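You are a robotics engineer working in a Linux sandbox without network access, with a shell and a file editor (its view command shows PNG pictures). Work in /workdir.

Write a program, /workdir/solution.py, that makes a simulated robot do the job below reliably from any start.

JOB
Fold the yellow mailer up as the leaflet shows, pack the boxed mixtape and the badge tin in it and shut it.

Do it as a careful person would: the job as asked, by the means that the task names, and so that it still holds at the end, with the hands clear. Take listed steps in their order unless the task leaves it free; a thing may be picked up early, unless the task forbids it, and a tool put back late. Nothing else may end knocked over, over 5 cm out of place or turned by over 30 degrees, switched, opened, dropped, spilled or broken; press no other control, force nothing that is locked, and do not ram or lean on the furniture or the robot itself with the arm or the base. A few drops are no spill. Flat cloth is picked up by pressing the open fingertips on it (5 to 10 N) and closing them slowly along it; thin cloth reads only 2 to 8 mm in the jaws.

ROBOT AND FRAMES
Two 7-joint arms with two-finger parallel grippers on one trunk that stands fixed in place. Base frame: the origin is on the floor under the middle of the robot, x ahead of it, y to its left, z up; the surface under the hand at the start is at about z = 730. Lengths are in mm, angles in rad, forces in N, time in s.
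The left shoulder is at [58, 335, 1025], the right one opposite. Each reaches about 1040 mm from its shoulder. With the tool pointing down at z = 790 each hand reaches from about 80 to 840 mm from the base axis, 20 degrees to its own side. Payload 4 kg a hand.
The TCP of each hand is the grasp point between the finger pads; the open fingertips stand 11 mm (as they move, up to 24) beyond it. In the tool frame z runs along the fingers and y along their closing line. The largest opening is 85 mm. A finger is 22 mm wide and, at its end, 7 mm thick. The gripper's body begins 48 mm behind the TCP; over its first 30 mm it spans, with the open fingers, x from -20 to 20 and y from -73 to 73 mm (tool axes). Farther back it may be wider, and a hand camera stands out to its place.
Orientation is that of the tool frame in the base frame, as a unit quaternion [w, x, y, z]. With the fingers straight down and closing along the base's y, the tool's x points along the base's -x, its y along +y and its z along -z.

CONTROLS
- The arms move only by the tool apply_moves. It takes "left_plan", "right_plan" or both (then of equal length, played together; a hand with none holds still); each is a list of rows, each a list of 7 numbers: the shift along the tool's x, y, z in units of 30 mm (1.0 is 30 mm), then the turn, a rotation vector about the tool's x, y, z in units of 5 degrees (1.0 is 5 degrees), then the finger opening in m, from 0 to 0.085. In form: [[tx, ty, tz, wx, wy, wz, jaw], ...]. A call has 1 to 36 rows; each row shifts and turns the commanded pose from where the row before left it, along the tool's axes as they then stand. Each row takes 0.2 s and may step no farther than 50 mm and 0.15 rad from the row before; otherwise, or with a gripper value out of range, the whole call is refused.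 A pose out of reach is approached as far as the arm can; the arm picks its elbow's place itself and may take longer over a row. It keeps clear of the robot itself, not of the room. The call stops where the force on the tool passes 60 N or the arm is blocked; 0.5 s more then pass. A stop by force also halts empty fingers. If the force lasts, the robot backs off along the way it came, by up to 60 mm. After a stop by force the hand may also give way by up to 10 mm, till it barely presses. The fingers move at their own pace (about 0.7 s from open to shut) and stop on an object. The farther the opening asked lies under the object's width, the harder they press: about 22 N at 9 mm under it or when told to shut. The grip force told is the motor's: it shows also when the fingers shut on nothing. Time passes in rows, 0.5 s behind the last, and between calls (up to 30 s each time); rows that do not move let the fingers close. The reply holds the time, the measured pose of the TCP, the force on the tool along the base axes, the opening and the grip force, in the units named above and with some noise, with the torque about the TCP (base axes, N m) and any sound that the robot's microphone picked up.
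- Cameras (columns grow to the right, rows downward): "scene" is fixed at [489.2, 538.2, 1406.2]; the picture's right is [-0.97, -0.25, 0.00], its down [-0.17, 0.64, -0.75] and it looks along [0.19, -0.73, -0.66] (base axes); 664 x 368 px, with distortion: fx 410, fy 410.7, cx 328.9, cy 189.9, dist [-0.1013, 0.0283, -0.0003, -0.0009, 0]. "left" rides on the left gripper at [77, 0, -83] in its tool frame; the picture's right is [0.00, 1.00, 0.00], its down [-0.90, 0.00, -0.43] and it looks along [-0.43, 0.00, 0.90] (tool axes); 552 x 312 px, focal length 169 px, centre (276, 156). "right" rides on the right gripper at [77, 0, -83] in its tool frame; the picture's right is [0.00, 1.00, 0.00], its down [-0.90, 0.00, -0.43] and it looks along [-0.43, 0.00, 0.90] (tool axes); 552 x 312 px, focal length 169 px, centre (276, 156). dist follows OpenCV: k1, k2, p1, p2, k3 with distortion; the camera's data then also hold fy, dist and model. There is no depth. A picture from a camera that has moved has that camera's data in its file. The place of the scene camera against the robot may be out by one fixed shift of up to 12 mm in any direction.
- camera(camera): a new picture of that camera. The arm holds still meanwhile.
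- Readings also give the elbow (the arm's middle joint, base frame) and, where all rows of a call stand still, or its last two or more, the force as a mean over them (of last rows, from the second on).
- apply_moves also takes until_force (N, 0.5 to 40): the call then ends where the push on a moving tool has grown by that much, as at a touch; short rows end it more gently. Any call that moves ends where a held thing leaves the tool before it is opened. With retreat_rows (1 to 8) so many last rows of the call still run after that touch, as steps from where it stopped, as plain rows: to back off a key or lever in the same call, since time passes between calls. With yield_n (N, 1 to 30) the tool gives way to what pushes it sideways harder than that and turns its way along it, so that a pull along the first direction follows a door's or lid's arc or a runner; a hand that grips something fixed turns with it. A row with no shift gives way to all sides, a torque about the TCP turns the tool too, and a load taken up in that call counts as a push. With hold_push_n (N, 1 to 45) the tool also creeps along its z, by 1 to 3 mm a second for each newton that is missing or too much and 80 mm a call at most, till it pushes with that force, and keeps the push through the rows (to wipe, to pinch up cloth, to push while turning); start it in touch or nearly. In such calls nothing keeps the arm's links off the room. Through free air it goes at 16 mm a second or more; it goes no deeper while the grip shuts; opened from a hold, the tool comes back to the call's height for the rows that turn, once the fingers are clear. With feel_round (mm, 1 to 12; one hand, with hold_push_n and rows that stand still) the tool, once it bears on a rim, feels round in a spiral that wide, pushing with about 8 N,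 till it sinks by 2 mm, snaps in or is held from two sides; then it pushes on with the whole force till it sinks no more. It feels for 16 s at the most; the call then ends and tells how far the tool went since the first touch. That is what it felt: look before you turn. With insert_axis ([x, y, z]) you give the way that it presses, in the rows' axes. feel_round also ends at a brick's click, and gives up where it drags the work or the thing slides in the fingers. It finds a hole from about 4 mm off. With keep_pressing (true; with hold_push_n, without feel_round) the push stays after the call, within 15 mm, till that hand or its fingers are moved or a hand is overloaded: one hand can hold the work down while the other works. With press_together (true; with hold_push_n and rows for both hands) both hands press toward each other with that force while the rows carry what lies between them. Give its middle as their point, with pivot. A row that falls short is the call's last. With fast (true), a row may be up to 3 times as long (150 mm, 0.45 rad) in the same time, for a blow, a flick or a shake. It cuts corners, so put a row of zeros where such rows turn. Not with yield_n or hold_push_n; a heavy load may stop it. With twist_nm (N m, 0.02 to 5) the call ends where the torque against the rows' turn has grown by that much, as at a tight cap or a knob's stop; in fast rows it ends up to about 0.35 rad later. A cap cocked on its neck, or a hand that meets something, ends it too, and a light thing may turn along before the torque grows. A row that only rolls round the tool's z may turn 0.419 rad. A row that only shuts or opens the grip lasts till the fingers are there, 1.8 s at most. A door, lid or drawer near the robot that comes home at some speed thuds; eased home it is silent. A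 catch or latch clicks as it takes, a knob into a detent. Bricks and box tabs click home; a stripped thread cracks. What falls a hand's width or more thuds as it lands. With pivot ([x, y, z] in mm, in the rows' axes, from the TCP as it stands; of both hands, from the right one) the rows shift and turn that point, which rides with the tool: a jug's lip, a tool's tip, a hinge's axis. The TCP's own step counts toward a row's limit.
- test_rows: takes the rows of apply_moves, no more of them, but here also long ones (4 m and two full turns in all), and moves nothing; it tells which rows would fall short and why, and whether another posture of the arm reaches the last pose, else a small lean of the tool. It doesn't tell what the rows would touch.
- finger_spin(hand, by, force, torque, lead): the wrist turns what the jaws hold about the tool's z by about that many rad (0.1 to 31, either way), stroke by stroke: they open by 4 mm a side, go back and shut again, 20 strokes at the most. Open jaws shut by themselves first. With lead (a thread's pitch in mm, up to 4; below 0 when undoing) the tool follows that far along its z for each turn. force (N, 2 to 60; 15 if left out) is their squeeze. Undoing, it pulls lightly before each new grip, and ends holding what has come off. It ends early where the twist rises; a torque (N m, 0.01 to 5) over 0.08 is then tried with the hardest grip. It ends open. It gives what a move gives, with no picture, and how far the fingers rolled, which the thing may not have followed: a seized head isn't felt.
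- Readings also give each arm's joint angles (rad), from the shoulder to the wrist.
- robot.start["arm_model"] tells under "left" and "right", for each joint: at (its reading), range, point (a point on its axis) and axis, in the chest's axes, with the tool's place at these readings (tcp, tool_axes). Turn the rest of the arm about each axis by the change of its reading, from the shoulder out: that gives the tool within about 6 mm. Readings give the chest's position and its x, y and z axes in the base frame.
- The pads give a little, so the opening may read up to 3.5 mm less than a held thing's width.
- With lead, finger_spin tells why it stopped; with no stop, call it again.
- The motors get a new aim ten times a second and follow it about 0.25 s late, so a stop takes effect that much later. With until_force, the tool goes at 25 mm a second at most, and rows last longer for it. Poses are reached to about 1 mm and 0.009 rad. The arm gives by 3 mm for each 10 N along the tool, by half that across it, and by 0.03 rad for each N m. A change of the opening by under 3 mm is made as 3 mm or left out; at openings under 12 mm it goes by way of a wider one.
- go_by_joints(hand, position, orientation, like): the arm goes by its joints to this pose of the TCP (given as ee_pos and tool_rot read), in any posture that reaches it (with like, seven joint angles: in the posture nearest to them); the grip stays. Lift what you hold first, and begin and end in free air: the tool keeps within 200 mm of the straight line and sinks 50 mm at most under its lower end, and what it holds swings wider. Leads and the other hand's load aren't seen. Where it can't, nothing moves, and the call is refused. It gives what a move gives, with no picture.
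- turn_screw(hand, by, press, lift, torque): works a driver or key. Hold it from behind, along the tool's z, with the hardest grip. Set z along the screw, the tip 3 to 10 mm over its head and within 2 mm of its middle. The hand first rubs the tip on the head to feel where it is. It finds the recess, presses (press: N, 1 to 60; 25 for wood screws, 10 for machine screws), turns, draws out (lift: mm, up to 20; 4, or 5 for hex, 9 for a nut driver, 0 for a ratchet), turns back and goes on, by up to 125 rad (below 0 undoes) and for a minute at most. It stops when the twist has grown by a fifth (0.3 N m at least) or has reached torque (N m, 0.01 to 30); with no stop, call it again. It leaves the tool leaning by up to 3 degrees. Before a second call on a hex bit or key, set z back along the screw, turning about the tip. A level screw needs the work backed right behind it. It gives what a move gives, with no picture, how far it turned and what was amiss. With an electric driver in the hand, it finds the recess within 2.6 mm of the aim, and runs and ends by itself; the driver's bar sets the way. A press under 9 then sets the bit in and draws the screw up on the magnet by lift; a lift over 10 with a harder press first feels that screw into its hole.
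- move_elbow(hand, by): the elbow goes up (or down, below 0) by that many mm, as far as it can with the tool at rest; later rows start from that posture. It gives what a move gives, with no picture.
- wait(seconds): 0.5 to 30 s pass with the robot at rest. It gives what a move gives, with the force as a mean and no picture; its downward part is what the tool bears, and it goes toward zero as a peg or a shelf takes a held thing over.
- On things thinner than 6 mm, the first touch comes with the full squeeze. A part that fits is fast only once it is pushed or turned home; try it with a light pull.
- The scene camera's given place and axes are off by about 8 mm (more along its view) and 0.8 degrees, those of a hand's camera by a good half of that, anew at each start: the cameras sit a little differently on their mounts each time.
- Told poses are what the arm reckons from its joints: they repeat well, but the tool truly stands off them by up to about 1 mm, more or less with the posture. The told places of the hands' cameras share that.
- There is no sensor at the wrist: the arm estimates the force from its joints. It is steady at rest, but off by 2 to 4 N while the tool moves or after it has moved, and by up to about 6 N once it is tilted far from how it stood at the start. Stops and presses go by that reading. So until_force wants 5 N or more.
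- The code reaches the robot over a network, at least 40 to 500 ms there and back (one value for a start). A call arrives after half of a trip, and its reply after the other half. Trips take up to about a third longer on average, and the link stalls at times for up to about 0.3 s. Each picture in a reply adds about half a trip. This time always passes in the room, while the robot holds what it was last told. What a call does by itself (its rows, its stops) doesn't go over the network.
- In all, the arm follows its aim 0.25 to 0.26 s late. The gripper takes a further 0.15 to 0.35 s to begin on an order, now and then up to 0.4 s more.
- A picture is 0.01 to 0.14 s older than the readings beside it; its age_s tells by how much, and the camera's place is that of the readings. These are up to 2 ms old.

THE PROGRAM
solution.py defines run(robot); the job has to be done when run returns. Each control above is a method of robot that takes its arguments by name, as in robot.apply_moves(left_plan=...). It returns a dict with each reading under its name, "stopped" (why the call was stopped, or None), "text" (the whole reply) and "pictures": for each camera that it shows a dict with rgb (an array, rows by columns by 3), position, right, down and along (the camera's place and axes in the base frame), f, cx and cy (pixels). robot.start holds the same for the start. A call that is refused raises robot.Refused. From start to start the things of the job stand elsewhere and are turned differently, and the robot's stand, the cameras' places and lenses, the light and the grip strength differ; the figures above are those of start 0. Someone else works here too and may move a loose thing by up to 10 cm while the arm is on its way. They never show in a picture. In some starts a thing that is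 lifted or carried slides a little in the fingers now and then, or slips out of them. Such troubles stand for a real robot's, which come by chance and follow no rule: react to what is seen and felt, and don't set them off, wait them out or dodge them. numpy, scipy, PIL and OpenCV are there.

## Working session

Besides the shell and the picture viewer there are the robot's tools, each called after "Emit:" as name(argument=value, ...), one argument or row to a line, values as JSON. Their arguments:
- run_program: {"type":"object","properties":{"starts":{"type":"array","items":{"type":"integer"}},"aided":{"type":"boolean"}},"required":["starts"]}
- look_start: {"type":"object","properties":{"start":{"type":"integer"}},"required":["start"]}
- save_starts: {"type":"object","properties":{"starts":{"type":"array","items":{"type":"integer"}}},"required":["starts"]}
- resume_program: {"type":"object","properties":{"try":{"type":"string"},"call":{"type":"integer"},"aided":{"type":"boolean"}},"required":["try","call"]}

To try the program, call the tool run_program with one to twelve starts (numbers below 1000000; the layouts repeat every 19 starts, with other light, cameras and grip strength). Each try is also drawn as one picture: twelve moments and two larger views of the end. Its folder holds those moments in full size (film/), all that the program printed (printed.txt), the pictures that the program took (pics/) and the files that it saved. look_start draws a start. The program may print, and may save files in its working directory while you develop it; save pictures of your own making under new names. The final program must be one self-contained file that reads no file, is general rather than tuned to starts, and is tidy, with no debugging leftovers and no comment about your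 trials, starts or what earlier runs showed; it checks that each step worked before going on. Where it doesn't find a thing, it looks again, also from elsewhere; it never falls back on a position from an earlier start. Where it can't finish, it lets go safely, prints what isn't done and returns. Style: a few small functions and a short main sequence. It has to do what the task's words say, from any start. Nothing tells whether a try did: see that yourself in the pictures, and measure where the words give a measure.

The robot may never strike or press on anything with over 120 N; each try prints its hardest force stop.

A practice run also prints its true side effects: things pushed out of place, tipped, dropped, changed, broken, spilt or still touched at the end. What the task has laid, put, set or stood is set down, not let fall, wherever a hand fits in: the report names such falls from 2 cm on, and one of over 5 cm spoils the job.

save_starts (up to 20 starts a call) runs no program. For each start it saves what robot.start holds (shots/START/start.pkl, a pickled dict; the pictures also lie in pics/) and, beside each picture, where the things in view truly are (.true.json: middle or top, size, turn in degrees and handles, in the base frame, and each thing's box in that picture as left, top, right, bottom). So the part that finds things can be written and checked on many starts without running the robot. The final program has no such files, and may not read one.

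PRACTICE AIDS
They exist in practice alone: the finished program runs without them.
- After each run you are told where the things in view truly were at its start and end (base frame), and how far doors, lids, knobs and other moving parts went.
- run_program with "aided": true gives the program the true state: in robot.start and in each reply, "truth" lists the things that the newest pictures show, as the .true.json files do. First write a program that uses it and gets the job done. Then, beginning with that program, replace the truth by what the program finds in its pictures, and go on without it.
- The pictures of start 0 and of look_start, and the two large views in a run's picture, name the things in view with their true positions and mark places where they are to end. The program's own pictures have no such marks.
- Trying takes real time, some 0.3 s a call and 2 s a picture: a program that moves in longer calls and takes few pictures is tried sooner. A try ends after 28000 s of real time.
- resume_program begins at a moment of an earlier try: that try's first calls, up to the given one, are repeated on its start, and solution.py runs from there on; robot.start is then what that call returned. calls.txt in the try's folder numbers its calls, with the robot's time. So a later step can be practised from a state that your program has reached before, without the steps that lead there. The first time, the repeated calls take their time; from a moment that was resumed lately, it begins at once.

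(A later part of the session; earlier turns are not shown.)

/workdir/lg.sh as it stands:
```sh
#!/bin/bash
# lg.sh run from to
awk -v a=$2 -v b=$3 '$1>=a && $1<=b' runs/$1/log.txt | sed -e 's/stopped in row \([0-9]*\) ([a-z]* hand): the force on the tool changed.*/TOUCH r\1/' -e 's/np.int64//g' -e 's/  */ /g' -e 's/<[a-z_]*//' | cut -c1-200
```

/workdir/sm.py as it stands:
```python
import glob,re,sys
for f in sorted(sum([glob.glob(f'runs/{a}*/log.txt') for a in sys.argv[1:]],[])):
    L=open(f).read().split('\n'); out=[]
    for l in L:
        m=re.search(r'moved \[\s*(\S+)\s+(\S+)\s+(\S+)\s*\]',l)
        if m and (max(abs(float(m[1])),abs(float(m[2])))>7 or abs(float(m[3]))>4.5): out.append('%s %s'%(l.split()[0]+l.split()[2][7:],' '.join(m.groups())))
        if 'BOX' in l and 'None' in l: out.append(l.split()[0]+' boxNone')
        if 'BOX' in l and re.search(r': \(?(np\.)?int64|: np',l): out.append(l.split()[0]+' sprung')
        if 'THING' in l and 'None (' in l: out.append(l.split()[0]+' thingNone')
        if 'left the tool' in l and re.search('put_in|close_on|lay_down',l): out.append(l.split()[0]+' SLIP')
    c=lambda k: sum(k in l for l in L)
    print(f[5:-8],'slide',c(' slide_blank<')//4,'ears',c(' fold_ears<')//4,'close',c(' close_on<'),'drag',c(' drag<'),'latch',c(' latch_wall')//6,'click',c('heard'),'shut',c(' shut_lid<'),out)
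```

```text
truly, at the start (base frame, mm): yellow mailer middle [603.0, -83.0, 731.0], turned -104.0 degrees; boxed mixtape middle [728.0, 287.0, 764.0], turned -72.0 degrees; yellow mailer inside top [607.0, -84.0, 733.0], turned -104.0 degrees; badge tin middle [664.0, -338.0, 740.0], turned -65.0 degrees; yellow mailer right inner wall middle [560.0, -261.0, 731.0], turned to 0.0 degrees (shut 90.0, open 0.0); yellow mailer right wall top middle [566.0, -235.0, 731.0], turned to 0.0 degrees (shut 90.0, open 0.0); yellow mailer right outer wall middle [573.0, -208.0, 731.0], turned to 0.0 degrees (shut 90.0, open 0.0); yellow mailer right back ear middle [647.0, -220.0, 731.0], turned to 0.0 degrees (shut 90.0, open 0.0); yellow mailer right front ear middle [500.0, -184.0, 731.0], turned to -0.0 degrees (shut 90.0, open 0.0); yellow mailer right lid wing middle [726.0, -226.0, 731.0], turned to 0.0 degrees (shut 90.0, open 0.0); yellow mailer back wall middle [678.0, -101.0, 731.0], turned to -0.0 degrees (shut 90.0, open 0.0); yellow mailer front wall middle [528.0, -65.0, 731.0], turned to 0.0 degrees (shut 90.0, open 0.0); yellow mailer lid middle [751.0, -119.0, 731.0], turned to -0.0 degrees (shut 90.0, open 0.0); yellow mailer tuck flap middle [821.0, -136.0, 731.0], turned to -0.0 degrees (shut 90.0, open 0.0)
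truly, at the end (base frame, mm): yellow mailer inside top [560.0, -1.0, 733.0], turned -90.0 degrees; yellow mailer right wall top middle [557.0, -101.0, 780.0], turned to 92.8 degrees (shut 90.0, open 0.0); yellow mailer left wall top middle [555.0, 99.0, 780.0], turned to 91.7 degrees (shut 90.0, open 0.0); yellow mailer right outer wall middle [557.0, -105.0, 756.0], turned to 89.4 degrees (shut 90.0, open 0.0); yellow mailer left outer wall middle [555.0, 102.0, 756.0], turned to 89.4 degrees (shut 90.0, open 0.0); yellow mailer right lid wing middle [556.0, -93.0, 762.0], turned to 89.9 degrees (shut 90.0, open 0.0); yellow mailer right inner wall middle [557.0, -98.0, 756.0], turned to 86.4 degrees (shut 90.0, open 0.0); yellow mailer left lid wing middle [555.0, 90.0, 762.0], turned to 91.7 degrees (shut 90.0, open 0.0); yellow mailer lid middle [556.0, -1.0, 779.0], turned to 89.9 degrees (shut 90.0, open 0.0); yellow mailer tuck flap middle [506.0, -2.0, 757.0], turned to 89.6 degrees (shut 90.0, open 0.0); yellow mailer front wall middle [503.0, -2.0, 756.0], turned to 89.0 degrees (shut 90.0, open 0.0); yellow mailer back wall middle [608.0, -1.0, 756.0], turned to 91.5 degrees (shut 90.0, open 0.0)
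truly, parts that move: yellow mailer right inner wall turns from 90 (shut) to 0 (open) degrees: 0 at the start, 0 to 109.6 on the way, 86.4 at the end; yellow mailer right wall top turns from 90 (shut) to 0 (open) degrees: 0 at the start, -0.1 to 94.1 on the way, 92.8 at the end; yellow mailer right outer wall turns from 90 (shut) to 0 (open) degrees: 0 at the start, 0 to 90.6 on the way, 89.4 at the end; yellow mailer right back ear turns from 90 (shut) to 0 (open) degrees: 0 at the start, -50.6 to 161 on the way, 89.5 at the end; yellow mailer right front ear turns from 90 (shut) to 0 (open) degrees: -0 at the start, -63.6 to 165.8 on the way, 89.4 at the end; yellow mailer right lid wing turns from 90 (shut) to 0 (open) degrees: 0 at the start, -0.4 to 166.2 on the way, 89.9 at the end; yellow mailer back wall turns from 90 (shut) to 0 (open) degrees: -0 at the start, -0.4 to 152.3 on the way, 91.5 at the end; yellow mailer front wall turns from 90 (shut) to 0 (open) degrees: 0 at the start, -0.8 to 156.2 on the way, 89 at the end

start 313: the program ran to its end; ended at 412 s after 214 calls; force stops 0; side effects: none; picture: runs/080_start313/film.png
truly, at the start (base frame, mm): yellow mailer middle [605.0, 106.0, 731.0], turned -59.0 degrees; boxed mixtape middle [720.0, 364.0, 764.0], turned -123.0 degrees; yellow mailer inside top [608.0, 108.0, 733.0], turned -59.0 degrees; badge tin middle [741.0, -243.0, 740.0], turned -72.0 degrees; yellow mailer right front ear middle [604.0, -38.0, 731.0], turned to -0.0 degrees (shut 90.0, open 0.0); yellow mailer right inner wall middle [700.0, -50.0, 731.0], turned to 0.0 degrees (shut 90.0, open 0.0); yellow mailer right wall top middle [686.0, -27.0, 731.0], turned to 0.0 degrees (shut 90.0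, open 0.0); yellow mailer right outer wall middle [671.0, -3.0, 731.0], turned to 0.0 degrees (shut 90.0, open 0.0); yellow mailer front wall middle [539.0, 66.0, 731.0], turned to 0.0 degrees (shut 90.0, open 0.0); yellow mailer right back ear middle [733.0, 41.0, 731.0], turned to 0.0 degrees (shut 90.0, open 0.0)
truly, at the end (base frame, mm): yellow mailer inside top [567.0, 1.0, 733.0], turned -89.0 degrees; yellow mailer left wall top middle [562.0, 101.0, 780.0], turned to 92.3 degrees (shut 90.0, open 0.0); yellow mailer right wall top middle [564.0, -99.0, 780.0], turned to 92.1 degrees (shut 90.0, open 0.0); yellow mailer left outer wall middle [562.0, 105.0, 756.0], turned to 89.4 degrees (shut 90.0, open 0.0); yellow mailer right outer wall middle [564.0, -103.0, 756.0], turned to 89.4 degrees (shut 90.0, open 0.0); yellow mailer left lid wing middle [562.0, 93.0, 761.0], turned to 90.2 degrees (shut 90.0, open 0.0); yellow mailer left inner wall middle [562.0, 97.0, 756.0], turned to 86.9 degrees (shut 90.0, open 0.0); yellow mailer right lid wing middle [564.0, -91.0, 761.0], turned to 88.6 degrees (shut 90.0, open 0.0); yellow mailer right inner wall middle [564.0, -95.0, 756.0], turned to 87.1 degrees (shut 90.0, open 0.0); yellow mailer lid middle [563.0, 1.0, 779.0], turned to 90.3 degrees (shut 90.0, open 0.0); yellow mailer tuck flap middle [513.0, 0.0, 756.0], turned to 89.2 degrees (shut 90.0, open 0.0); yellow mailer front wall middle [510.0, 1.0, 756.0], turned to 89.0 degrees (shut 90.0, open 0.0); yellow mailer back wall middle [615.0, 2.0, 756.0], turned to 91.4 degrees (shut 90.0, open 0.0)
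truly, parts that move: yellow mailer right front ear turns from 90 (shut) to 0 (open) degrees: -0 at the start, -67.8 to 163.7 on the way, 89.4 at the end; yellow mailer right inner wall turns from 90 (shut) to 0 (open) degrees: 0 at the start, 0 to 110.9 on the way, 87.1 at the end; yellow mailer right wall top turns from 90 (shut) to 0 (open) degrees: 0 at the start, 0 to 93.7 on the way, 92.1 at the end; yellow mailer right outer wall turns from 90 (shut) to 0 (open) degrees: 0 at the start, 0 to 90.6 on the way, 89.4 at the end; yellow mailer front wall turns from 90 (shut) to 0 (open) degrees: 0 at the start, -0.9 to 157.6 on the way, 89 at the end; yellow mailer right back ear turns from 90 (shut) to 0 (open) degrees: 0 at the start, -49.2 to 160.8 on the way, 89.5 at the end; yellow mailer left front ear turns from 90 (shut) to 0 (open) degrees: -0 at the start, -67.8 to 166.4 on the way, 89.4 at the end; yellow mailer left outer wall turns from 90 (shut) to 0 (open) degrees: 0 at the start, 0 to 90.6 on the way, 89.4 at the end

start 314: the program ran to its end; ended at 466 s after 225 calls; force stops 0; side effects: none; picture: runs/080_start314/film.png
truly, at the start (base frame, mm): yellow mailer middle [597.0, -98.0, 731.0], turned -87.0 degrees; boxed mixtape middle [690.0, 230.0, 764.0], turned -59.0 degrees; yellow mailer inside top [601.0, -97.0, 733.0], turned -87.0 degrees; badge tin middle [811.0, -270.0, 740.0], turned -78.0 degrees; yellow mailer right front ear middle [529.0, -224.0, 731.0], turned to -0.0 degrees (shut 90.0, open 0.0); yellow mailer right wall top middle [606.0, -253.0, 731.0], turned to 0.0 degrees (shut 90.0, open 0.0); yellow mailer right inner wall middle [608.0, -281.0, 731.0], turned to 0.0 degrees (shut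 90.0, open 0.0); yellow mailer right outer wall middle [605.0, -225.0, 731.0], turned to 0.0 degrees (shut 90.0, open 0.0); yellow mailer front wall middle [521.0, -102.0, 731.0], turned to 0.0 degrees (shut 90.0, open 0.0); yellow mailer left inner wall middle [587.0, 85.0, 731.0], turned to 0.0 degrees (shut 90.0, open 0.0); yellow mailer left wall top middle [588.0, 58.0, 731.0], turned to 0.0 degrees (shut 90.0, open 0.0); yellow mailer left front ear middle [515.0, 20.0, 731.0], turned to -0.0 degrees (shut 90.0, open 0.0); yellow mailer right back ear middle [680.0, -216.0, 731.0], turned to 0.0 degrees (shut 90.0, open 0.0); yellow mailer left outer wall middle [590.0, 30.0, 731.0], turned to 0.0 degrees (shut 90.0, open 0.0); yellow mailer left back ear middle [666.0, 29.0, 731.0], turned to 0.0 degrees (shut 90.0, open 0.0); yellow mailer back wall middle [674.0, -93.0, 731.0], turned to -0.0 degrees (shut 90.0, open 0.0)
truly, at the end (base frame, mm): yellow mailer inside top [571.0, 0.0, 733.0], turned -90.0 degrees; yellow mailer left wall top middle [566.0, 100.0, 780.0], turned to 92.0 degrees (shut 90.0, open 0.0); yellow mailer right wall top middle [567.0, -100.0, 780.0], turned to 92.5 degrees (shut 90.0, open 0.0); yellow mailer left outer wall middle [566.0, 103.0, 756.0], turned to 89.4 degrees (shut 90.0, open 0.0); yellow mailer right outer wall middle [567.0, -104.0, 756.0], turned to 89.4 degrees (shut 90.0, open 0.0); yellow mailer right lid wing middle [567.0, -93.0, 762.0], turned to 88.7 degrees (shut 90.0, open 0.0); yellow mailer left lid wing middle [566.0, 91.0, 762.0], turned to 93.5 degrees (shut 90.0, open 0.0); yellow mailer right inner wall middle [567.0, -97.0, 756.0], turned to 86.7 degrees (shut 90.0, open 0.0); yellow mailer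 lid middle [567.0, 0.0, 780.0], turned to 89.5 degrees (shut 90.0, open 0.0); yellow mailer tuck flap middle [517.0, -1.0, 758.0], turned to 90.0 degrees (shut 90.0, open 0.0); yellow mailer front wall middle [514.0, -1.0, 756.0], turned to 89.0 degrees (shut 90.0, open 0.0); yellow mailer back wall middle [619.0, 0.0, 756.0], turned to 91.5 degrees (shut 90.0, open 0.0)
truly, parts that move: yellow mailer right front ear turns from 90 (shut) to 0 (open) degrees: -0 at the start, -69.7 to 163.4 on the way, 89.4 at the end; yellow mailer right wall top turns from 90 (shut) to 0 (open) degrees: 0 at the start, 0 to 93.9 on the way, 92.5 at the end; yellow mailer right inner wall turns from 90 (shut) to 0 (open) degrees: 0 at the start, 0 to 110.8 on the way, 86.7 at the end; yellow mailer right outer wall turns from 90 (shut) to 0 (open) degrees: 0 at the start, 0 to 90.6 on the way, 89.4 at the end; yellow mailer front wall turns from 90 (shut) to 0 (open) degrees: 0 at the start, -1 to 158.1 on the way, 89 at the end; yellow mailer left inner wall turns from 90 (shut) to 0 (open) degrees: 0 at the start, 0 to 112 on the way, 87.1 at the end; yellow mailer left wall top turns from 90 (shut) to 0 (open) degrees: 0 at the start, 0 to 93.8 on the way, 92 at the end; yellow mailer left front ear turns from 90 (shut) to 0 (open) degrees: -0 at the start, -69.7 to 163.5 on the way, 89.4 at the end

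start 315: the program ran to its end; ended at 229 s after 107 calls; force stops 1, the hardest at 60 N; side effects: none; picture: runs/080_start315/film.png
truly, at the start (base frame, mm): yellow mailer middle [602.0, -96.0, 731.0], turned -81.0 degrees; boxed mixtape middle [692.0, 231.0, 764.0], turned -63.0 degrees; yellow mailer inside top [606.0, -95.0, 733.0], turned -81.0 degrees; badge tin middle [694.0, -392.0, 740.0], turned -82.0 degrees; yellow mailer right front ear middle [546.0, -229.0, 731.0], turned to -0.0 degrees (shut 90.0, open 0.0); yellow mailer left inner wall middle [573.0, 85.0, 731.0], turned to 0.0 degrees (shut 90.0, open 0.0); yellow mailer left wall top middle [577.0, 58.0, 731.0], turned to 0.0 degrees (shut 90.0, open 0.0); yellow mailer right outer wall middle [622.0, -222.0, 731.0], turned to 0.0 degrees (shut 90.0, open 0.0); yellow mailer right wall top middle [626.0, -250.0, 731.0], turned to 0.0 degrees (shut 90.0, open 0.0); yellow mailer left outer wall middle [582.0, 31.0, 731.0], turned to 0.0 degrees (shut 90.0, open 0.0); yellow mailer left front ear middle [508.0, 13.0, 731.0], turned to -0.0 degrees (shut 90.0, open 0.0); yellow mailer right inner wall middle [630.0, -277.0, 731.0], turned to 0.0 degrees (shut 90.0, open 0.0); yellow mailer front wall middle [526.0, -108.0, 731.0], turned to 0.0 degrees (shut 90.0, open 0.0); yellow mailer left back ear middle [657.0, 37.0, 731.0], turned to 0.0 degrees (shut 90.0, open 0.0); yellow mailer right back ear middle [696.0, -205.0, 731.0], turned to 0.0 degrees (shut 90.0, open 0.0); yellow mailer left lid wing middle [736.0, 36.0, 731.0], turned to 0.0 degrees (shut 90.0, open 0.0)
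truly, at the end (base frame, mm): yellow mailer middle [508.0, 3.0, 731.0], turned -85.0 degrees; boxed mixtape middle [673.0, 379.0, 738.0], turned -92.0 degrees; yellow mailer inside top [512.0, 3.0, 733.0], turned -85.0 degrees; badge tin middle [694.0, -392.0, 740.0], turned -82.0 degrees; yellow mailer left lid wing middle [553.0, 117.0, 833.0], turned to -2.1 degrees (shut 90.0, open 0.0); yellow mailer right lid wing middle [569.0, -102.0, 833.0], turned to 1.5 degrees (shut 90.0, open 0.0); yellow mailer left wall top middle [500.0, 103.0, 781.0], turned to 80.8 degrees (shut 90.0, open 0.0); yellow mailer right wall top middle [516.0, -97.0, 780.0], turned to 93.4 degrees (shut 90.0, open 0.0); yellow mailer tuck flap middle [562.0, 7.0, 903.0], turned to -1.0 degrees (shut 90.0, open 0.0); yellow mailer left outer wall middle [500.0, 106.0, 756.0], turned to 89.5 degrees (shut 90.0, open 0.0); yellow mailer right outer wall middle [516.0, -100.0, 756.0], turned to 89.4 degrees (shut 90.0, open 0.0); yellow mailer left back ear middle [530.0, 105.0, 755.0], turned to 89.4 degrees (shut 90.0, open 0.0); yellow mailer left inner wall middle [500.0, 99.0, 758.0], turned to 98.3 degrees (shut 90.0, open 0.0); yellow mailer right inner wall middle [516.0, -93.0, 756.0], turned to 85.8 degrees (shut 90.0, open 0.0); yellow mailer left front ear middle [470.0, 100.0, 755.0], turned to 89.4 degrees (shut 90.0, open 0.0); yellow mailer lid middle [561.0, 7.0, 831.0], turned to 0.5 degrees (shut 90.0, open 0.0)
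truly, parts that move: yellow mailer right front ear turns from 90 (shut) to 0 (open) degrees: -0 at the start, -68.9 to 166.5 on the way, 89.4 at the end; yellow mailer left inner wall turns from 90 (shut) to 0 (open) degrees: 0 at the start, 0 to 107.4 on the way, 98.3 at the end; yellow mailer left wall top turns from 90 (shut) to 0 (open) degrees: 0 at the start, 0 to 81.6 on the way, 80.8 at the end; yellow mailer right outer wall turns from 90 (shut) to 0 (open) degrees: 0 at the start, 0 to 90.6 on the way, 89.4 at the end; yellow mailer right wall top turns from 90 (shut) to 0 (open) degrees: 0 at the start, 0 to 93.8 on the way, 93.4 at the end; yellow mailer left outer wall turns from 90 (shut) to 0 (open) degrees: 0 at the start, 0 to 90.5 on the way, 89.5 at the end; yellow mailer left front ear turns from 90 (shut) to 0 (open) degrees: -0 at the start, -68.9 to 162.9 on the way, 89.4 at the end; yellow mailer right inner wall turns from 90 (shut) to 0 (open) degrees: 0 at the start, 0 to 106.9 on the way, 85.8 at the end
Stopped: stopped in row 3 (right hand): the force on the tool passed its limit at 60 N (the readings are from after the stop); the commanded pose is now the measured one. Not done: fold the mailer, pack the mixtape, pack the badge tin, shut the mailer.

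start 316: the program ran to its end; ended at 67 s after 32 calls; force stops 0; side effects: none; picture: runs/080_start316/film.png
truly, at the start (base frame, mm): yellow mailer middle [608.0, -48.0, 731.0], turned -109.0 degrees; boxed mixtape middle [788.0, 155.0, 764.0], turned -94.0 degrees; yellow mailer inside top [612.0, -49.0, 733.0], turned -109.0 degrees; badge tin middle [786.0, -362.0, 740.0], turned -113.0 degrees; yellow mailer left front ear middle [578.0, 93.0, 731.0], turned to -0.0 degrees (shut 90.0, open 0.0); yellow mailer left inner wall middle [669.0, 125.0, 731.0], turned to 0.0 degrees (shut 90.0, open 0.0); yellow mailer left wall top middle [660.0, 99.0, 731.0], turned to 0.0 degrees (shut 90.0, open 0.0); yellow mailer left outer wall middle [651.0, 73.0, 731.0], turned to 0.0 degrees (shut 90.0, open 0.0); yellow mailer front wall middle [536.0, -23.0, 731.0], turned to 0.0 degrees (shut 90.0, open 0.0); yellow mailer left back ear middle [720.0, 43.0, 731.0], turned to 0.0 degrees (shut 90.0, open 0.0); yellow mailer back wall middle [681.0, -74.0, 731.0], turned to -0.0 degrees (shut 90.0, open 0.0); yellow mailer right front ear middle [496.0, -138.0, 731.0], turned to -0.0 degrees (shut 90.0, open 0.0); yellow mailer left lid wing middle [790.0, 4.0, 731.0], turned to 0.0 degrees (shut 90.0, open 0.0); yellow mailer right outer wall middle [566.0, -169.0, 731.0], turned to 0.0 degrees (shut 90.0, open 0.0)
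truly, at the end (base frame, mm): yellow mailer middle [608.0, -48.0, 731.0], turned -109.0 degrees; boxed mixtape middle [675.0, 378.0, 738.0], turned -92.0 degrees; yellow mailer inside top [612.0, -49.0, 733.0], turned -109.0 degrees; badge tin middle [786.0, -362.0, 740.0], turned -113.0 degrees; yellow mailer right inner wall middle [548.0, -221.0, 731.0], turned to 0.0 degrees (shut 90.0, open 0.0); yellow mailer right wall top middle [557.0, -195.0, 731.0], turned to 0.0 degrees (shut 90.0, open 0.0); yellow mailer right outer wall middle [566.0, -169.0, 731.0], turned to 0.0 degrees (shut 90.0, open 0.0); yellow mailer right front ear middle [496.0, -138.0, 731.0], turned to -0.0 degrees (shut 90.0, open 0.0); yellow mailer right back ear middle [639.0, -189.0, 731.0], turned to 0.0 degrees (shut 90.0, open 0.0); yellow mailer left front ear middle [578.0, 93.0, 731.0], turned to -0.0 degrees (shut 90.0, open 0.0); yellow mailer right lid wing middle [717.0, -202.0, 731.0], turned to 0.0 degrees (shut 90.0, open 0.0); yellow mailer left inner wall middle [669.0, 125.0, 731.0], turned to 0.0 degrees (shut 90.0, open 0.0); yellow mailer left wall top middle [660.0, 99.0, 731.0], turned to 0.0 degrees (shut 90.0, open 0.0); yellow mailer left outer wall middle [651.0, 73.0, 731.0], turned to 0.0 degrees (shut 90.0, open 0.0); yellow mailer front wall middle [536.0, -23.0, 731.0], turned to 0.0 degrees (shut 90.0, open 0.0); yellow mailer back wall middle [681.0, -74.0, 731.0], turned to -0.0 degrees (shut 90.0, open 0.0)
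truly, parts that move: yellow mailer left front ear turns from 90 (shut) to 0 (open) degrees: -0 at the start, -0 to -0 on the way, -0 at the end; yellow mailer left inner wall turns from 90 (shut) to 0 (open) degrees: 0 at the start, 0 to 0 on the way, 0 at the end; yellow mailer left wall top turns from 90 (shut) to 0 (open) degrees: 0 at the start, 0 to 0 on the way, 0 at the end; yellow mailer left outer wall turns from 90 (shut) to 0 (open) degrees: 0 at the start, 0 to 0 on the way, 0 at the end; yellow mailer front wall turns from 90 (shut) to 0 (open) degrees: 0 at the start, 0 to 0 on the way, 0 at the end; yellow mailer left back ear turns from 90 (shut) to 0 (open) degrees: 0 at the start, 0 to 0 on the way, 0 at the end; yellow mailer back wall turns from 90 (shut) to 0 (open) degrees: -0 at the start, -0 to -0 on the way, -0 at the end; yellow mailer right front ear turns from 90 (shut) to 0 (open) degrees: -0 at the start, -0 to -0 on the way, -0 at the end
Stopped: right hand out of reach, approached as far as the arm can: row 11 (row 11: joint 4 at its end (1 is at the shoulder); short by 39.0 mm and 0.035 rad). Not done: fold the mailer, pack the mixtape, pack the badge tin, shut the mailer.

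start 317: the program ran to its end; ended at 461 s after 221 calls; force stops 0; side effects: none; picture: runs/080_start317/film.png
truly, at the start (base frame, mm): yellow mailer middle [624.0, -3.0, 731.0], turned -103.0 degrees; boxed mixtape middle [741.0, 224.0, 764.0], turned -82.0 degrees; yellow mailer inside top [628.0, -4.0, 733.0], turned -103.0 degrees; badge tin middle [744.0, -261.0, 740.0], turned -84.0 degrees; yellow mailer right inner wall middle [583.0, -182.0, 731.0], turned to 0.0 degrees (shut 90.0, open 0.0); yellow mailer right wall top middle [589.0, -155.0, 731.0], turned to 0.0 degrees (shut 90.0, open 0.0); yellow mailer right front ear middle [523.0, -106.0, 731.0], turned to -0.0 degrees (shut 90.0, open 0.0); yellow mailer right outer wall middle [595.0, -128.0, 731.0], turned to 0.0 degrees (shut 90.0, open 0.0); yellow mailer right back ear middle [670.0, -139.0, 731.0], turned to 0.0 degrees (shut 90.0, open 0.0); yellow mailer front wall middle [549.0, 14.0, 731.0], turned to 0.0 degrees (shut 90.0, open 0.0); yellow mailer right lid wing middle [749.0, -144.0, 731.0], turned to 0.0 degrees (shut 90.0, open 0.0)
truly, at the end (base frame, mm): yellow mailer inside top [566.0, 0.0, 733.0], turned -90.0 degrees; yellow mailer left wall top middle [562.0, 101.0, 780.0], turned to 91.9 degrees (shut 90.0, open 0.0); yellow mailer right wall top middle [562.0, -100.0, 780.0], turned to 92.6 degrees (shut 90.0, open 0.0); yellow mailer left outer wall middle [562.0, 104.0, 756.0], turned to 89.4 degrees (shut 90.0, open 0.0); yellow mailer right outer wall middle [562.0, -103.0, 756.0], turned to 89.4 degrees (shut 90.0, open 0.0); yellow mailer left lid wing middle [562.0, 92.0, 761.0], turned to 90.9 degrees (shut 90.0, open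 0.0); yellow mailer right lid wing middle [562.0, -92.0, 761.0], turned to 89.0 degrees (shut 90.0, open 0.0); yellow mailer left inner wall middle [562.0, 97.0, 756.0], turned to 87.3 degrees (shut 90.0, open 0.0); yellow mailer right inner wall middle [562.0, -96.0, 756.0], turned to 86.6 degrees (shut 90.0, open 0.0); yellow mailer lid middle [562.0, 0.0, 779.0], turned to 90.5 degrees (shut 90.0, open 0.0); yellow mailer tuck flap middle [512.0, 0.0, 756.0], turned to 89.0 degrees (shut 90.0, open 0.0); yellow mailer front wall middle [509.0, 0.0, 756.0], turned to 89.2 degrees (shut 90.0, open 0.0); yellow mailer back wall middle [614.0, 0.0, 756.0], turned to 91.3 degrees (shut 90.0, open 0.0)
truly, parts that move: yellow mailer right inner wall turns from 90 (shut) to 0 (open) degrees: 0 at the start, 0 to 109.6 on the way, 86.6 at the end; yellow mailer right wall top turns from 90 (shut) to 0 (open) degrees: 0 at the start, -0.1 to 94 on the way, 92.6 at the end; yellow mailer right front ear turns from 90 (shut) to 0 (open) degrees: -0 at the start, -68.6 to 164.6 on the way, 89.4 at the end; yellow mailer right outer wall turns from 90 (shut) to 0 (open) degrees: 0 at the start, 0 to 90.6 on the way, 89.4 at the end; yellow mailer right back ear turns from 90 (shut) to 0 (open) degrees: 0 at the start, -51.3 to 161.8 on the way, 89.5 at the end; yellow mailer front wall turns from 90 (shut) to 0 (open) degrees: 0 at the start, -1 to 157.7 on the way, 89.2 at the end; yellow mailer right lid wing turns from 90 (shut) to 0 (open) degrees: 0 at the start, -0.1 to 165.8 on the way, 89 at the end; yellow mailer left front ear turns from 90 (shut) to 0 (open) degrees: -0 at the start, -68.6 to 168.8 on the way, 89.4 at the end

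start 318: the program ran to its end; ended at 460 s after 219 calls; force stops 0; side effects: none; picture: runs/080_start318/film.png
truly, at the start (base frame, mm): yellow mailer middle [592.0, -153.0, 731.0], turned -106.0 degrees; boxed mixtape middle [754.0, 142.0, 764.0], turned -115.0 degrees; yellow mailer inside top [596.0, -154.0, 733.0], turned -106.0 degrees; badge tin middle [696.0, -424.0, 740.0], turned -87.0 degrees; yellow mailer right inner wall middle [542.0, -329.0, 731.0], turned to 0.0 degrees (shut 90.0, open 0.0); yellow mailer right wall top middle [550.0, -303.0, 731.0], turned to 0.0 degrees (shut 90.0, open 0.0); yellow mailer right outer wall middle [557.0, -276.0, 731.0], turned to 0.0 degrees (shut 90.0, open 0.0); yellow mailer right front ear middle [486.0, -250.0, 731.0], turned to -0.0 degrees (shut 90.0, open 0.0); yellow mailer right back ear middle [632.0, -291.0, 731.0], turned to 0.0 degrees (shut 90.0, open 0.0); yellow mailer right lid wing middle [710.0, -300.0, 731.0], turned to 0.0 degrees (shut 90.0, open 0.0); yellow mailer front wall middle [518.0, -132.0, 731.0], turned to 0.0 degrees (shut 90.0, open 0.0); yellow mailer back wall middle [666.0, -174.0, 731.0], turned to -0.0 degrees (shut 90.0, open 0.0); yellow mailer lid middle [739.0, -194.0, 731.0], turned to -0.0 degrees (shut 90.0, open 0.0)
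truly, at the end (base frame, mm): yellow mailer inside top [562.0, 0.0, 733.0], turned -90.0 degrees; yellow mailer right wall top middle [558.0, -100.0, 780.0], turned to 92.2 degrees (shut 90.0, open 0.0); yellow mailer left wall top middle [557.0, 100.0, 780.0], turned to 92.0 degrees (shut 90.0, open 0.0); yellow mailer right outer wall middle [558.0, -103.0, 756.0], turned to 89.4 degrees (shut 90.0, open 0.0); yellow mailer left outer wall middle [557.0, 104.0, 756.0], turned to 89.4 degrees (shut 90.0, open 0.0); yellow mailer right lid wing middle [557.0, -92.0, 761.0], turned to 88.8 degrees (shut 90.0, open 0.0); yellow mailer left lid wing middle [557.0, 93.0, 761.0], turned to 89.1 degrees (shut 90.0, open 0.0); yellow mailer right inner wall middle [558.0, -96.0, 756.0], turned to 87.0 degrees (shut 90.0, open 0.0); yellow mailer lid middle [558.0, 0.0, 779.0], turned to 90.3 degrees (shut 90.0, open 0.0); yellow mailer tuck flap middle [508.0, 0.0, 756.0], turned to 89.3 degrees (shut 90.0, open 0.0); yellow mailer front wall middle [505.0, 0.0, 756.0], turned to 89.0 degrees (shut 90.0, open 0.0); yellow mailer back wall middle [609.0, 0.0, 756.0], turned to 91.4 degrees (shut 90.0, open 0.0)
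truly, parts that move: yellow mailer right inner wall turns from 90 (shut) to 0 (open) degrees: 0 at the start, 0 to 110.9 on the way, 87 at the end; yellow mailer right wall top turns from 90 (shut) to 0 (open) degrees: 0 at the start, -0.1 to 93.8 on the way, 92.2 at the end; yellow mailer right outer wall turns from 90 (shut) to 0 (open) degrees: 0 at the start, 0 to 90.6 on the way, 89.4 at the end; yellow mailer right front ear turns from 90 (shut) to 0 (open) degrees: -0 at the start, -53.1 to 163.5 on the way, 89.4 at the end; yellow mailer right back ear turns from 90 (shut) to 0 (open) degrees: 0 at the start, -50.7 to 159.3 on the way, 89.5 at the end; yellow mailer right lid wing turns from 90 (shut) to 0 (open) degrees: 0 at the start, 0 to 164.3 on the way, 88.8 at the end; yellow mailer front wall turns from 90 (shut) to 0 (open) degrees: 0 at the start, -1.2 to 153.1 on the way, 89 at the end; yellow mailer back wall turns from 90 (shut) to 0 (open) degrees: -0 at the start, -0.4 to 152.3 on the way, 91.4 at the end

start 319: the program ran to its end; ended at 489 s after 244 calls; force stops 0; side effects: none; picture: runs/080_start319/film.png
truly, at the start (base frame, mm): yellow mailer middle [592.0, -73.0, 731.0], turned -95.0 degrees; boxed mixtape middle [755.0, 283.0, 764.0], turned -61.0 degrees; yellow mailer inside top [596.0, -73.0, 733.0], turned -95.0 degrees; badge tin middle [788.0, -279.0, 740.0], turned -115.0 degrees; yellow mailer right front ear middle [507.0, -189.0, 731.0], turned to -0.0 degrees (shut 90.0, open 0.0); yellow mailer right inner wall middle [578.0, -255.0, 731.0], turned to 0.0 degrees (shut 90.0, open 0.0); yellow mailer right wall top middle [580.0, -228.0, 731.0], turned to 0.0 degrees (shut 90.0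, open 0.0); yellow mailer right outer wall middle [582.0, -200.0, 731.0], turned to 0.0 degrees (shut 90.0, open 0.0); yellow mailer right back ear middle [658.0, -201.0, 731.0], turned to 0.0 degrees (shut 90.0, open 0.0); yellow mailer front wall middle [516.0, -67.0, 731.0], turned to 0.0 degrees (shut 90.0, open 0.0); yellow mailer back wall middle [669.0, -79.0, 731.0], turned to -0.0 degrees (shut 90.0, open 0.0); yellow mailer right lid wing middle [737.0, -194.0, 731.0], turned to 0.0 degrees (shut 90.0, open 0.0); yellow mailer left front ear middle [527.0, 55.0, 731.0], turned to -0.0 degrees (shut 90.0, open 0.0); yellow mailer lid middle [744.0, -85.0, 731.0], turned to -0.0 degrees (shut 90.0, open 0.0); yellow mailer left outer wall middle [602.0, 55.0, 731.0], turned to 0.0 degrees (shut 90.0, open 0.0)
truly, at the end (base frame, mm): yellow mailer inside top [563.0, 1.0, 733.0], turned -88.0 degrees; yellow mailer left wall top middle [556.0, 101.0, 780.0], turned to 91.6 degrees (shut 90.0, open 0.0); yellow mailer right wall top middle [562.0, -99.0, 780.0], turned to 92.5 degrees (shut 90.0, open 0.0); yellow mailer left outer wall middle [556.0, 105.0, 756.0], turned to 89.4 degrees (shut 90.0, open 0.0); yellow mailer right outer wall middle [562.0, -102.0, 756.0], turned to 89.4 degrees (shut 90.0, open 0.0); yellow mailer left lid wing middle [557.0, 94.0, 761.0], turned to 88.7 degrees (shut 90.0, open 0.0); yellow mailer right lid wing middle [562.0, -90.0, 761.0], turned to 91.1 degrees (shut 90.0, open 0.0); yellow mailer right inner wall middle [562.0, -95.0, 756.0], turned to 86.6 degrees (shut 90.0, open 0.0); yellow mailer lid middle [560.0, 1.0, 778.0], turned to 91.1 degrees (shut 90.0, open 0.0); yellow mailer front wall middle [506.0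, 0.0, 756.0], turned to 89.2 degrees (shut 90.0, open 0.0); yellow mailer back wall middle [611.0, 3.0, 756.0], turned to 91.3 degrees (shut 90.0, open 0.0)
truly, parts that move: yellow mailer right front ear turns from 90 (shut) to 0 (open) degrees: -0 at the start, -64.5 to 165.4 on the way, 89.4 at the end; yellow mailer right inner wall turns from 90 (shut) to 0 (open) degrees: 0 at the start, 0 to 110.4 on the way, 86.6 at the end; yellow mailer right wall top turns from 90 (shut) to 0 (open) degrees: 0 at the start, 0 to 94.2 on the way, 92.5 at the end; yellow mailer right outer wall turns from 90 (shut) to 0 (open) degrees: 0 at the start, 0 to 90.6 on the way, 89.4 at the end; yellow mailer right back ear turns from 90 (shut) to 0 (open) degrees: 0 at the start, -50 to 160.3 on the way, 89.5 at the end; yellow mailer front wall turns from 90 (shut) to 0 (open) degrees: 0 at the start, -1 to 156.5 on the way, 89.2 at the end; yellow mailer back wall turns from 90 (shut) to 0 (open) degrees: -0 at the start, -0.5 to 152.1 on the way, 91.3 at the end; yellow mailer right lid wing turns from 90 (shut) to 0 (open) degrees: 0 at the start, 0 to 166.4 on the way, 91.1 at the end

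start 321: the program ran to its end; ended at 489 s after 252 calls; force stops 0; side effects: none; picture: runs/080_start321/film.png
truly, at the start (base frame, mm): yellow mailer middle [635.0, -37.0, 731.0], turned -60.0 degrees; boxed mixtape middle [747.0, 249.0, 764.0], turned -87.0 degrees; yellow mailer inside top [639.0, -35.0, 733.0], turned -60.0 degrees; badge tin middle [643.0, -361.0, 740.0], turned -83.0 degrees; yellow mailer right front ear middle [630.0, -180.0, 731.0], turned to -0.0 degrees (shut 90.0, open 0.0); yellow mailer front wall middle [569.0, -75.0, 731.0], turned to 0.0 degrees (shut 90.0, open 0.0); yellow mailer right outer wall middle [699.0, -148.0, 731.0], turned to 0.0 degrees (shut 90.0, open 0.0); yellow mailer right wall top middle [713.0, -172.0, 731.0], turned to 0.0 degrees (shut 90.0, open 0.0); yellow mailer right inner wall middle [726.0, -196.0, 731.0], turned to 0.0 degrees (shut 90.0, open 0.0); yellow mailer left front ear middle [509.0, 32.0, 731.0], turned to -0.0 degrees (shut 90.0, open 0.0); yellow mailer right back ear middle [762.0, -105.0, 731.0], turned to 0.0 degrees (shut 90.0, open 0.0); yellow mailer back wall middle [702.0, 2.0, 731.0], turned to -0.0 degrees (shut 90.0, open 0.0); yellow mailer left outer wall middle [572.0, 75.0, 731.0], turned to 0.0 degrees (shut 90.0, open 0.0)
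truly, at the end (base frame, mm): yellow mailer inside top [563.0, -1.0, 733.0], turned -90.0 degrees; yellow mailer right wall top middle [559.0, -101.0, 780.0], turned to 92.5 degrees (shut 90.0, open 0.0); yellow mailer left wall top middle [558.0, 99.0, 780.0], turned to 92.4 degrees (shut 90.0, open 0.0); yellow mailer right outer wall middle [560.0, -104.0, 756.0], turned to 89.4 degrees (shut 90.0, open 0.0); yellow mailer left outer wall middle [558.0, 103.0, 756.0], turned to 89.4 degrees (shut 90.0, open 0.0); yellow mailer right lid wing middle [559.0, -92.0, 761.0], turned to 93.2 degrees (shut 90.0, open 0.0); yellow mailer right inner wall middle [559.0, -97.0, 756.0], turned to 86.7 degrees (shut 90.0, open 0.0); yellow mailer left lid wing middle [558.0, 92.0, 761.0], turned to 88.8 degrees (shut 90.0, open 0.0); yellow mailer left inner wall middle [558.0, 96.0, 756.0], turned to 86.8 degrees (shut 90.0, open 0.0); yellow mailer lid middle [559.0, -1.0, 778.0], turned to 90.8 degrees (shut 90.0, open 0.0); yellow mailer front wall middle [506.0, -1.0, 756.0], turned to 89.0 degrees (shut 90.0, open 0.0); yellow mailer tuck flap middle [509.0, -1.0, 755.0], turned to 88.6 degrees (shut 90.0, open 0.0); yellow mailer back wall middle [611.0, 0.0, 756.0], turned to 91.4 degrees (shut 90.0, open 0.0)
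truly, parts that move: yellow mailer right front ear turns from 90 (shut) to 0 (open) degrees: -0 at the start, -65 to 166.4 on the way, 89.4 at the end; yellow mailer front wall turns from 90 (shut) to 0 (open) degrees: 0 at the start, -0.9 to 156.7 on the way, 89 at the end; yellow mailer right outer wall turns from 90 (shut) to 0 (open) degrees: 0 at the start, 0 to 90.6 on the way, 89.4 at the end; yellow mailer right wall top turns from 90 (shut) to 0 (open) degrees: 0 at the start, 0 to 94 on the way, 92.5 at the end; yellow mailer right inner wall turns from 90 (shut) to 0 (open) degrees: 0 at the start, 0 to 109.9 on the way, 86.7 at the end; yellow mailer left front ear turns from 90 (shut) to 0 (open) degrees: -0 at the start, -65 to 166.6 on the way, 89.4 at the end; yellow mailer right back ear turns from 90 (shut) to 0 (open) degrees: 0 at the start, -50.6 to 157.7 on the way, 89.5 at the end; yellow mailer back wall turns from 90 (shut) to 0 (open) degrees: -0 at the start, -0.5 to 152.3 on the way, 91.4 at the end
```

```bash
cd /workdir; ls; wc -l src/*.py; ./lg.sh 080_start315 75 110
```

```text
ag.py
col.py
dr.sh
e1.py
e2.py
e3.py
ea.py
edge.py
es.py
fake.py
final_a.py
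geo.py
kin.py
l2.sh
l3.sh
lg.sh
lib.py
log.txt
mk.sh
mont.png
mont.py
pics
pk.sh
pkd.py
rect.py
reg.py
rs.py
runs
shots
sm.py
solution.py
src
src_048
src_053
src_055
src_065
src_080
src_old
start0
strip.py
sub.py
t1.py
t10.py
t11.py
t12.py
t13.py
t14.py
t15.py
t16.py
t17.py
t18.py
t19.py
t2.py
t20.py
t21.py
t22.py
t23.py
t3.py
t4.py
t5.py
t6.py
t7.py
t8.py
t9.py
v
vc.py
vc2.py
vc3.py
ve.py
ve2.py
vf.py
vg.py
vg2.py
vk.py
vm.py
vm2.py
vm3.py
vo.py
vq.py
vq2.py
vr.py
vt.py
vx.py
vz.py
vz2.py
yw.py
   68 src/dev.py
  316 src/fold.py
   70 src/look.py
   33 src/main.py
  107 src/model.py
  196 src/motion.py
  232 src/pack.py
  245 src/vision.py
 1267 total
75 155s latch_wall l z7 w0.0 F[-1 -1 32] r z62 w0.0 F[-1 -1 0] 
76 156s fold_side_wall l z7 w0.0 F[-1 -1 32] r z80 w0.0 F[-1 0 0] 
77 159s inspect l z7 w0.0 F[-1 -1 32] r z205 w0.0 F[0 2 0] 
78 BOX inspect [514. -4.9 -0.8] moved [ 1.2 -0.8 0. ] m0.995 err [0.4 0.2 0.1] {'Rinner': 86}
79 161s leave_floor l z82 w0.0 F[2 1 1] r z205 w0.0 F[0 2 1] 
80 166s hold_floor l z81 w0.0 F[0 3 0] r z13 w0.0 F[ 1 -1 0] 
81 167s hold_floor l z81 w0.0 F[1 2 1] r z7 w0.0 F[-1 -2 0] TOUCH r4
82 169s hold_floor l z82 w0.0 F[1 2 1] r z6 w0.0 F[-6 -9 32] 
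83 172s inspect l z205 w0.0 F[0 2 1] r z6 w0.0 F[-5 -7 30] 
84 BOX inspect [514.5 -2.5 -0.9] moved [ 0.5 2.4 -0.1] m0.997 err [0.3 1.5 0.2] {'RFe': 89, 'Router': 89, 'Rwall top': 93}
85 180s fold_ears l z11 w0.0 F[ 2 1 -1] r z6 w0.0 F[-5 -7 29] 
86 181s fold_ears l z21 w0.0 F[1 0 1] r z6 w0.0 F[-5 -7 29] 
87 186s fold_ears l z11 w0.0 F[-1 2 0] r z6 w0.0 F[-5 -7 29] 
88 188s fold_ears l z20 w0.0 F[0 0 0] r z6 w0.0 F[-4 -7 29] 
89 191s inspect l z206 w0.0 F[ 1 1 -2] r z6 w0.0 F[-4 -6 28] 
90 BOX inspect [514.4 -2. -0.6] moved [-0. 0.5 0.3] m0.999 err [-0.3 1. 0.4] {'LBe': 91, 'LFe': 90}
91 193s raise_side l z-18 w0.0 F[ 1 -1 1] r z6 w0.0 F[-4 -6 30] 
92 196s raise_side l z81 w0.0 F[ 1 2 -1] r z6 w0.0 F[-4 -6 30] 
93 202s roll_wall l z18 w9.7 F[-1 4 9] r z6 w0.0 F[-4 -5 30] 
94 203s latch_wall l z19 w22.1 F[2 0 0] r z6 w0.0 F[-4 -5 30] 
95 205s latch_wall l z31 w22.1 F[ 1 -2 1] r z6 w0.0 F[-4 -5 30] 
96 209s latch_wall l z20 w9.7 F[-2 6 19] r z6 w0.0 F[-3 -5 29] [('heard', 'click, click')]
97 212s latch_wall l z65 w23.7 F[0 0 0] r z6 w0.0 F[-3 -5 30] 
98 214s latch_wall l z50 w9.2 F[-7 5 28] r z6 w0.0 F[-3 -4 29] 
99 214s latch_wall l z57 w9.2 F[ 1 -2 -10] r z8 w0.0 F[-4 -5 34] 
100 215s fold_side_wall l z79 w8.1 F[ 3 -6 -11] r z15 w0.0 F[-2 -1 28] 
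101 216s inspect l z103 w0.0 F[3 1 2] r z6 w0.0 F[ 0 -1 5] stopped in row 3 (right hand): the force on the tool passed its limit at 60 N (the readings are from after the stop); the commanded pose is n
102 218s stand_clear l z100 w9.9 F[1 0 1] r z6 w0.0 F[ 0 -1 4] 
103 220s stand_clear l z204 w9.9 F[2 1 0] r z6 w0.0 F[0 0 4] 
104 222s stand_clear l z260 w85.1 F[1 0 0] r z6 w0.0 F[0 0 4] 
105 224s stand_clear l z260 w85.1 F[1 0 0] r z7 w9.9 F[0 1 6] 
106 225s stand_clear l z260 w85.1 F[ 1 0 -1] r z206 w9.9 F[0 0 1] 
107 229s stand_clear l z260 w85.1 F[ 1 -2 1] r z259 w85.1 F[0 1 1] 
```

```bash
cd /workdir; ./lg.sh 080_start316 10 32; python sm.py 080
```

```text
11 THING run mixtape (array([787.5, 154.3, -6.2]), True, '1.00') ('true', [788.0, 155.0, 764.0], -4.0, 90)
12 30s lay_down l z186 w85.1 F[-1 0 0] r z205 w0.0 F[-1 -1 -2] 
13 32s approach l z149 w85.1 F[-1 0 3] r z205 w0.0 F[ 0 -1 -2] 
14 THING approach mixtape (array([787.8, 156.1, -4. ]), True, '0.99') ('true', [788.0, 155.0, 764.0], -4.0, 90)
15 34s approach l z98 w85.1 F[-1 1 1] r z205 w0.0 F[-1 -1 -2] 
16 THING approach mixtape (array([787.9, 156.1, -4. ]), True, '0.99') ('true', [788.0, 155.0, 764.0], -4.0, 90)
17 37s close_on l z57 w85.1 F[-2 1 3] r z205 w0.0 F[ 0 -1 -2] 
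18 40s close_on l z45 w16.8 F[-2 0 4] r z205 w0.0 F[ 0 -1 -2] 
19 40s close_on l z62 w16.8 F[0 0 1] r z205 w0.0 F[-1 -1 -2] 
20 44s lay_down l z40 w16.8 F[-2 -2 0] r z205 w0.0 F[ 0 -1 -2] 
21 45s lay_down l z31 w16.8 F[-4 -2 2] r z205 w0.0 F[ 0 -1 -1] 
22 48s lay_down l z53 w36.0 F[-2 -2 0] r z205 w0.0 F[ 0 -1 -2] 
23 52s lay_down l z120 w85.1 F[0 0 1] r z205 w0.0 F[-1 -1 -1] 
24 54s find l z200 w85.1 F[0 0 0] r z205 w0.0 F[ 0 -1 -1] 
25 54s find l z220 w85.1 F[ 0 -1 0] r z205 w0.0 F[ 0 -1 -1] 
26 THING find mixtape (array([675.7, 378.4, -1.5]), False, '0.99') ('true', [675.0, 378.0, 738.0], -2.0, 180)
26 THING run badge tin (array([971.8, 61.5, 0. ]), False, '0.89') ('true', [786.0, -362.0, 740.0], -23.0, 0)
27 59s approach l z220 w85.1 F[ 1 -1 1] r z147 w85.1 F[-1 -2 -1] [('right hand out of reach, approached as far as the arm can', 'row 11 (row 11: joint 4 at its end (1 is at the shoulder); short by 39.
28 60s stand_clear l z220 w85.1 F[0 0 1] r z148 w85.1 F[-1 -2 -1] 
29 62s stand_clear l z260 w85.1 F[2 0 3] r z148 w85.1 F[ 0 0 -1] 
30 63s stand_clear l z260 w85.1 F[2 0 3] r z148 w85.1 F[-1 0 -1] 
31 64s stand_clear l z260 w85.1 F[1 0 2] r z220 w85.1 F[-2 1 -2] 
32 67s stand_clear l z260 w85.1 F[1 0 2] r z259 w85.1 F[ 0 -2 0] 
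080_start220 slide 1 ears 2 close 9 drag 0 latch 2 click 2 shut 5 []
080_start308 slide 1 ears 2 close 9 drag 0 latch 2 click 2 shut 5 []
080_start311 slide 1 ears 2 close 9 drag 0 latch 2 click 2 shut 5 []
080_start312 slide 1 ears 2 close 9 drag 0 latch 2 click 2 shut 4 []
080_start313 slide 1 ears 2 close 9 drag 0 latch 2 click 2 shut 5 []
080_start314 slide 1 ears 2 close 9 drag 4 latch 2 click 2 shut 5 []
080_start315 slide 1 ears 2 close 3 drag 0 latch 2 click 2 shut 0 []
080_start316 slide 0 ears 0 close 3 drag 0 latch 0 click 0 shut 0 []
080_start317 slide 1 ears 2 close 9 drag 0 latch 2 click 2 shut 5 []
080_start318 slide 1 ears 2 close 9 drag 0 latch 2 click 2 shut 5 []
080_start319 slide 1 ears 2 close 12 drag 4 latch 2 click 2 shut 5 ['128 SLIP']
080_start321 slide 1 ears 2 close 15 drag 0 latch 2 click 2 shut 5 ['155 SLIP', '174 SLIP']
```

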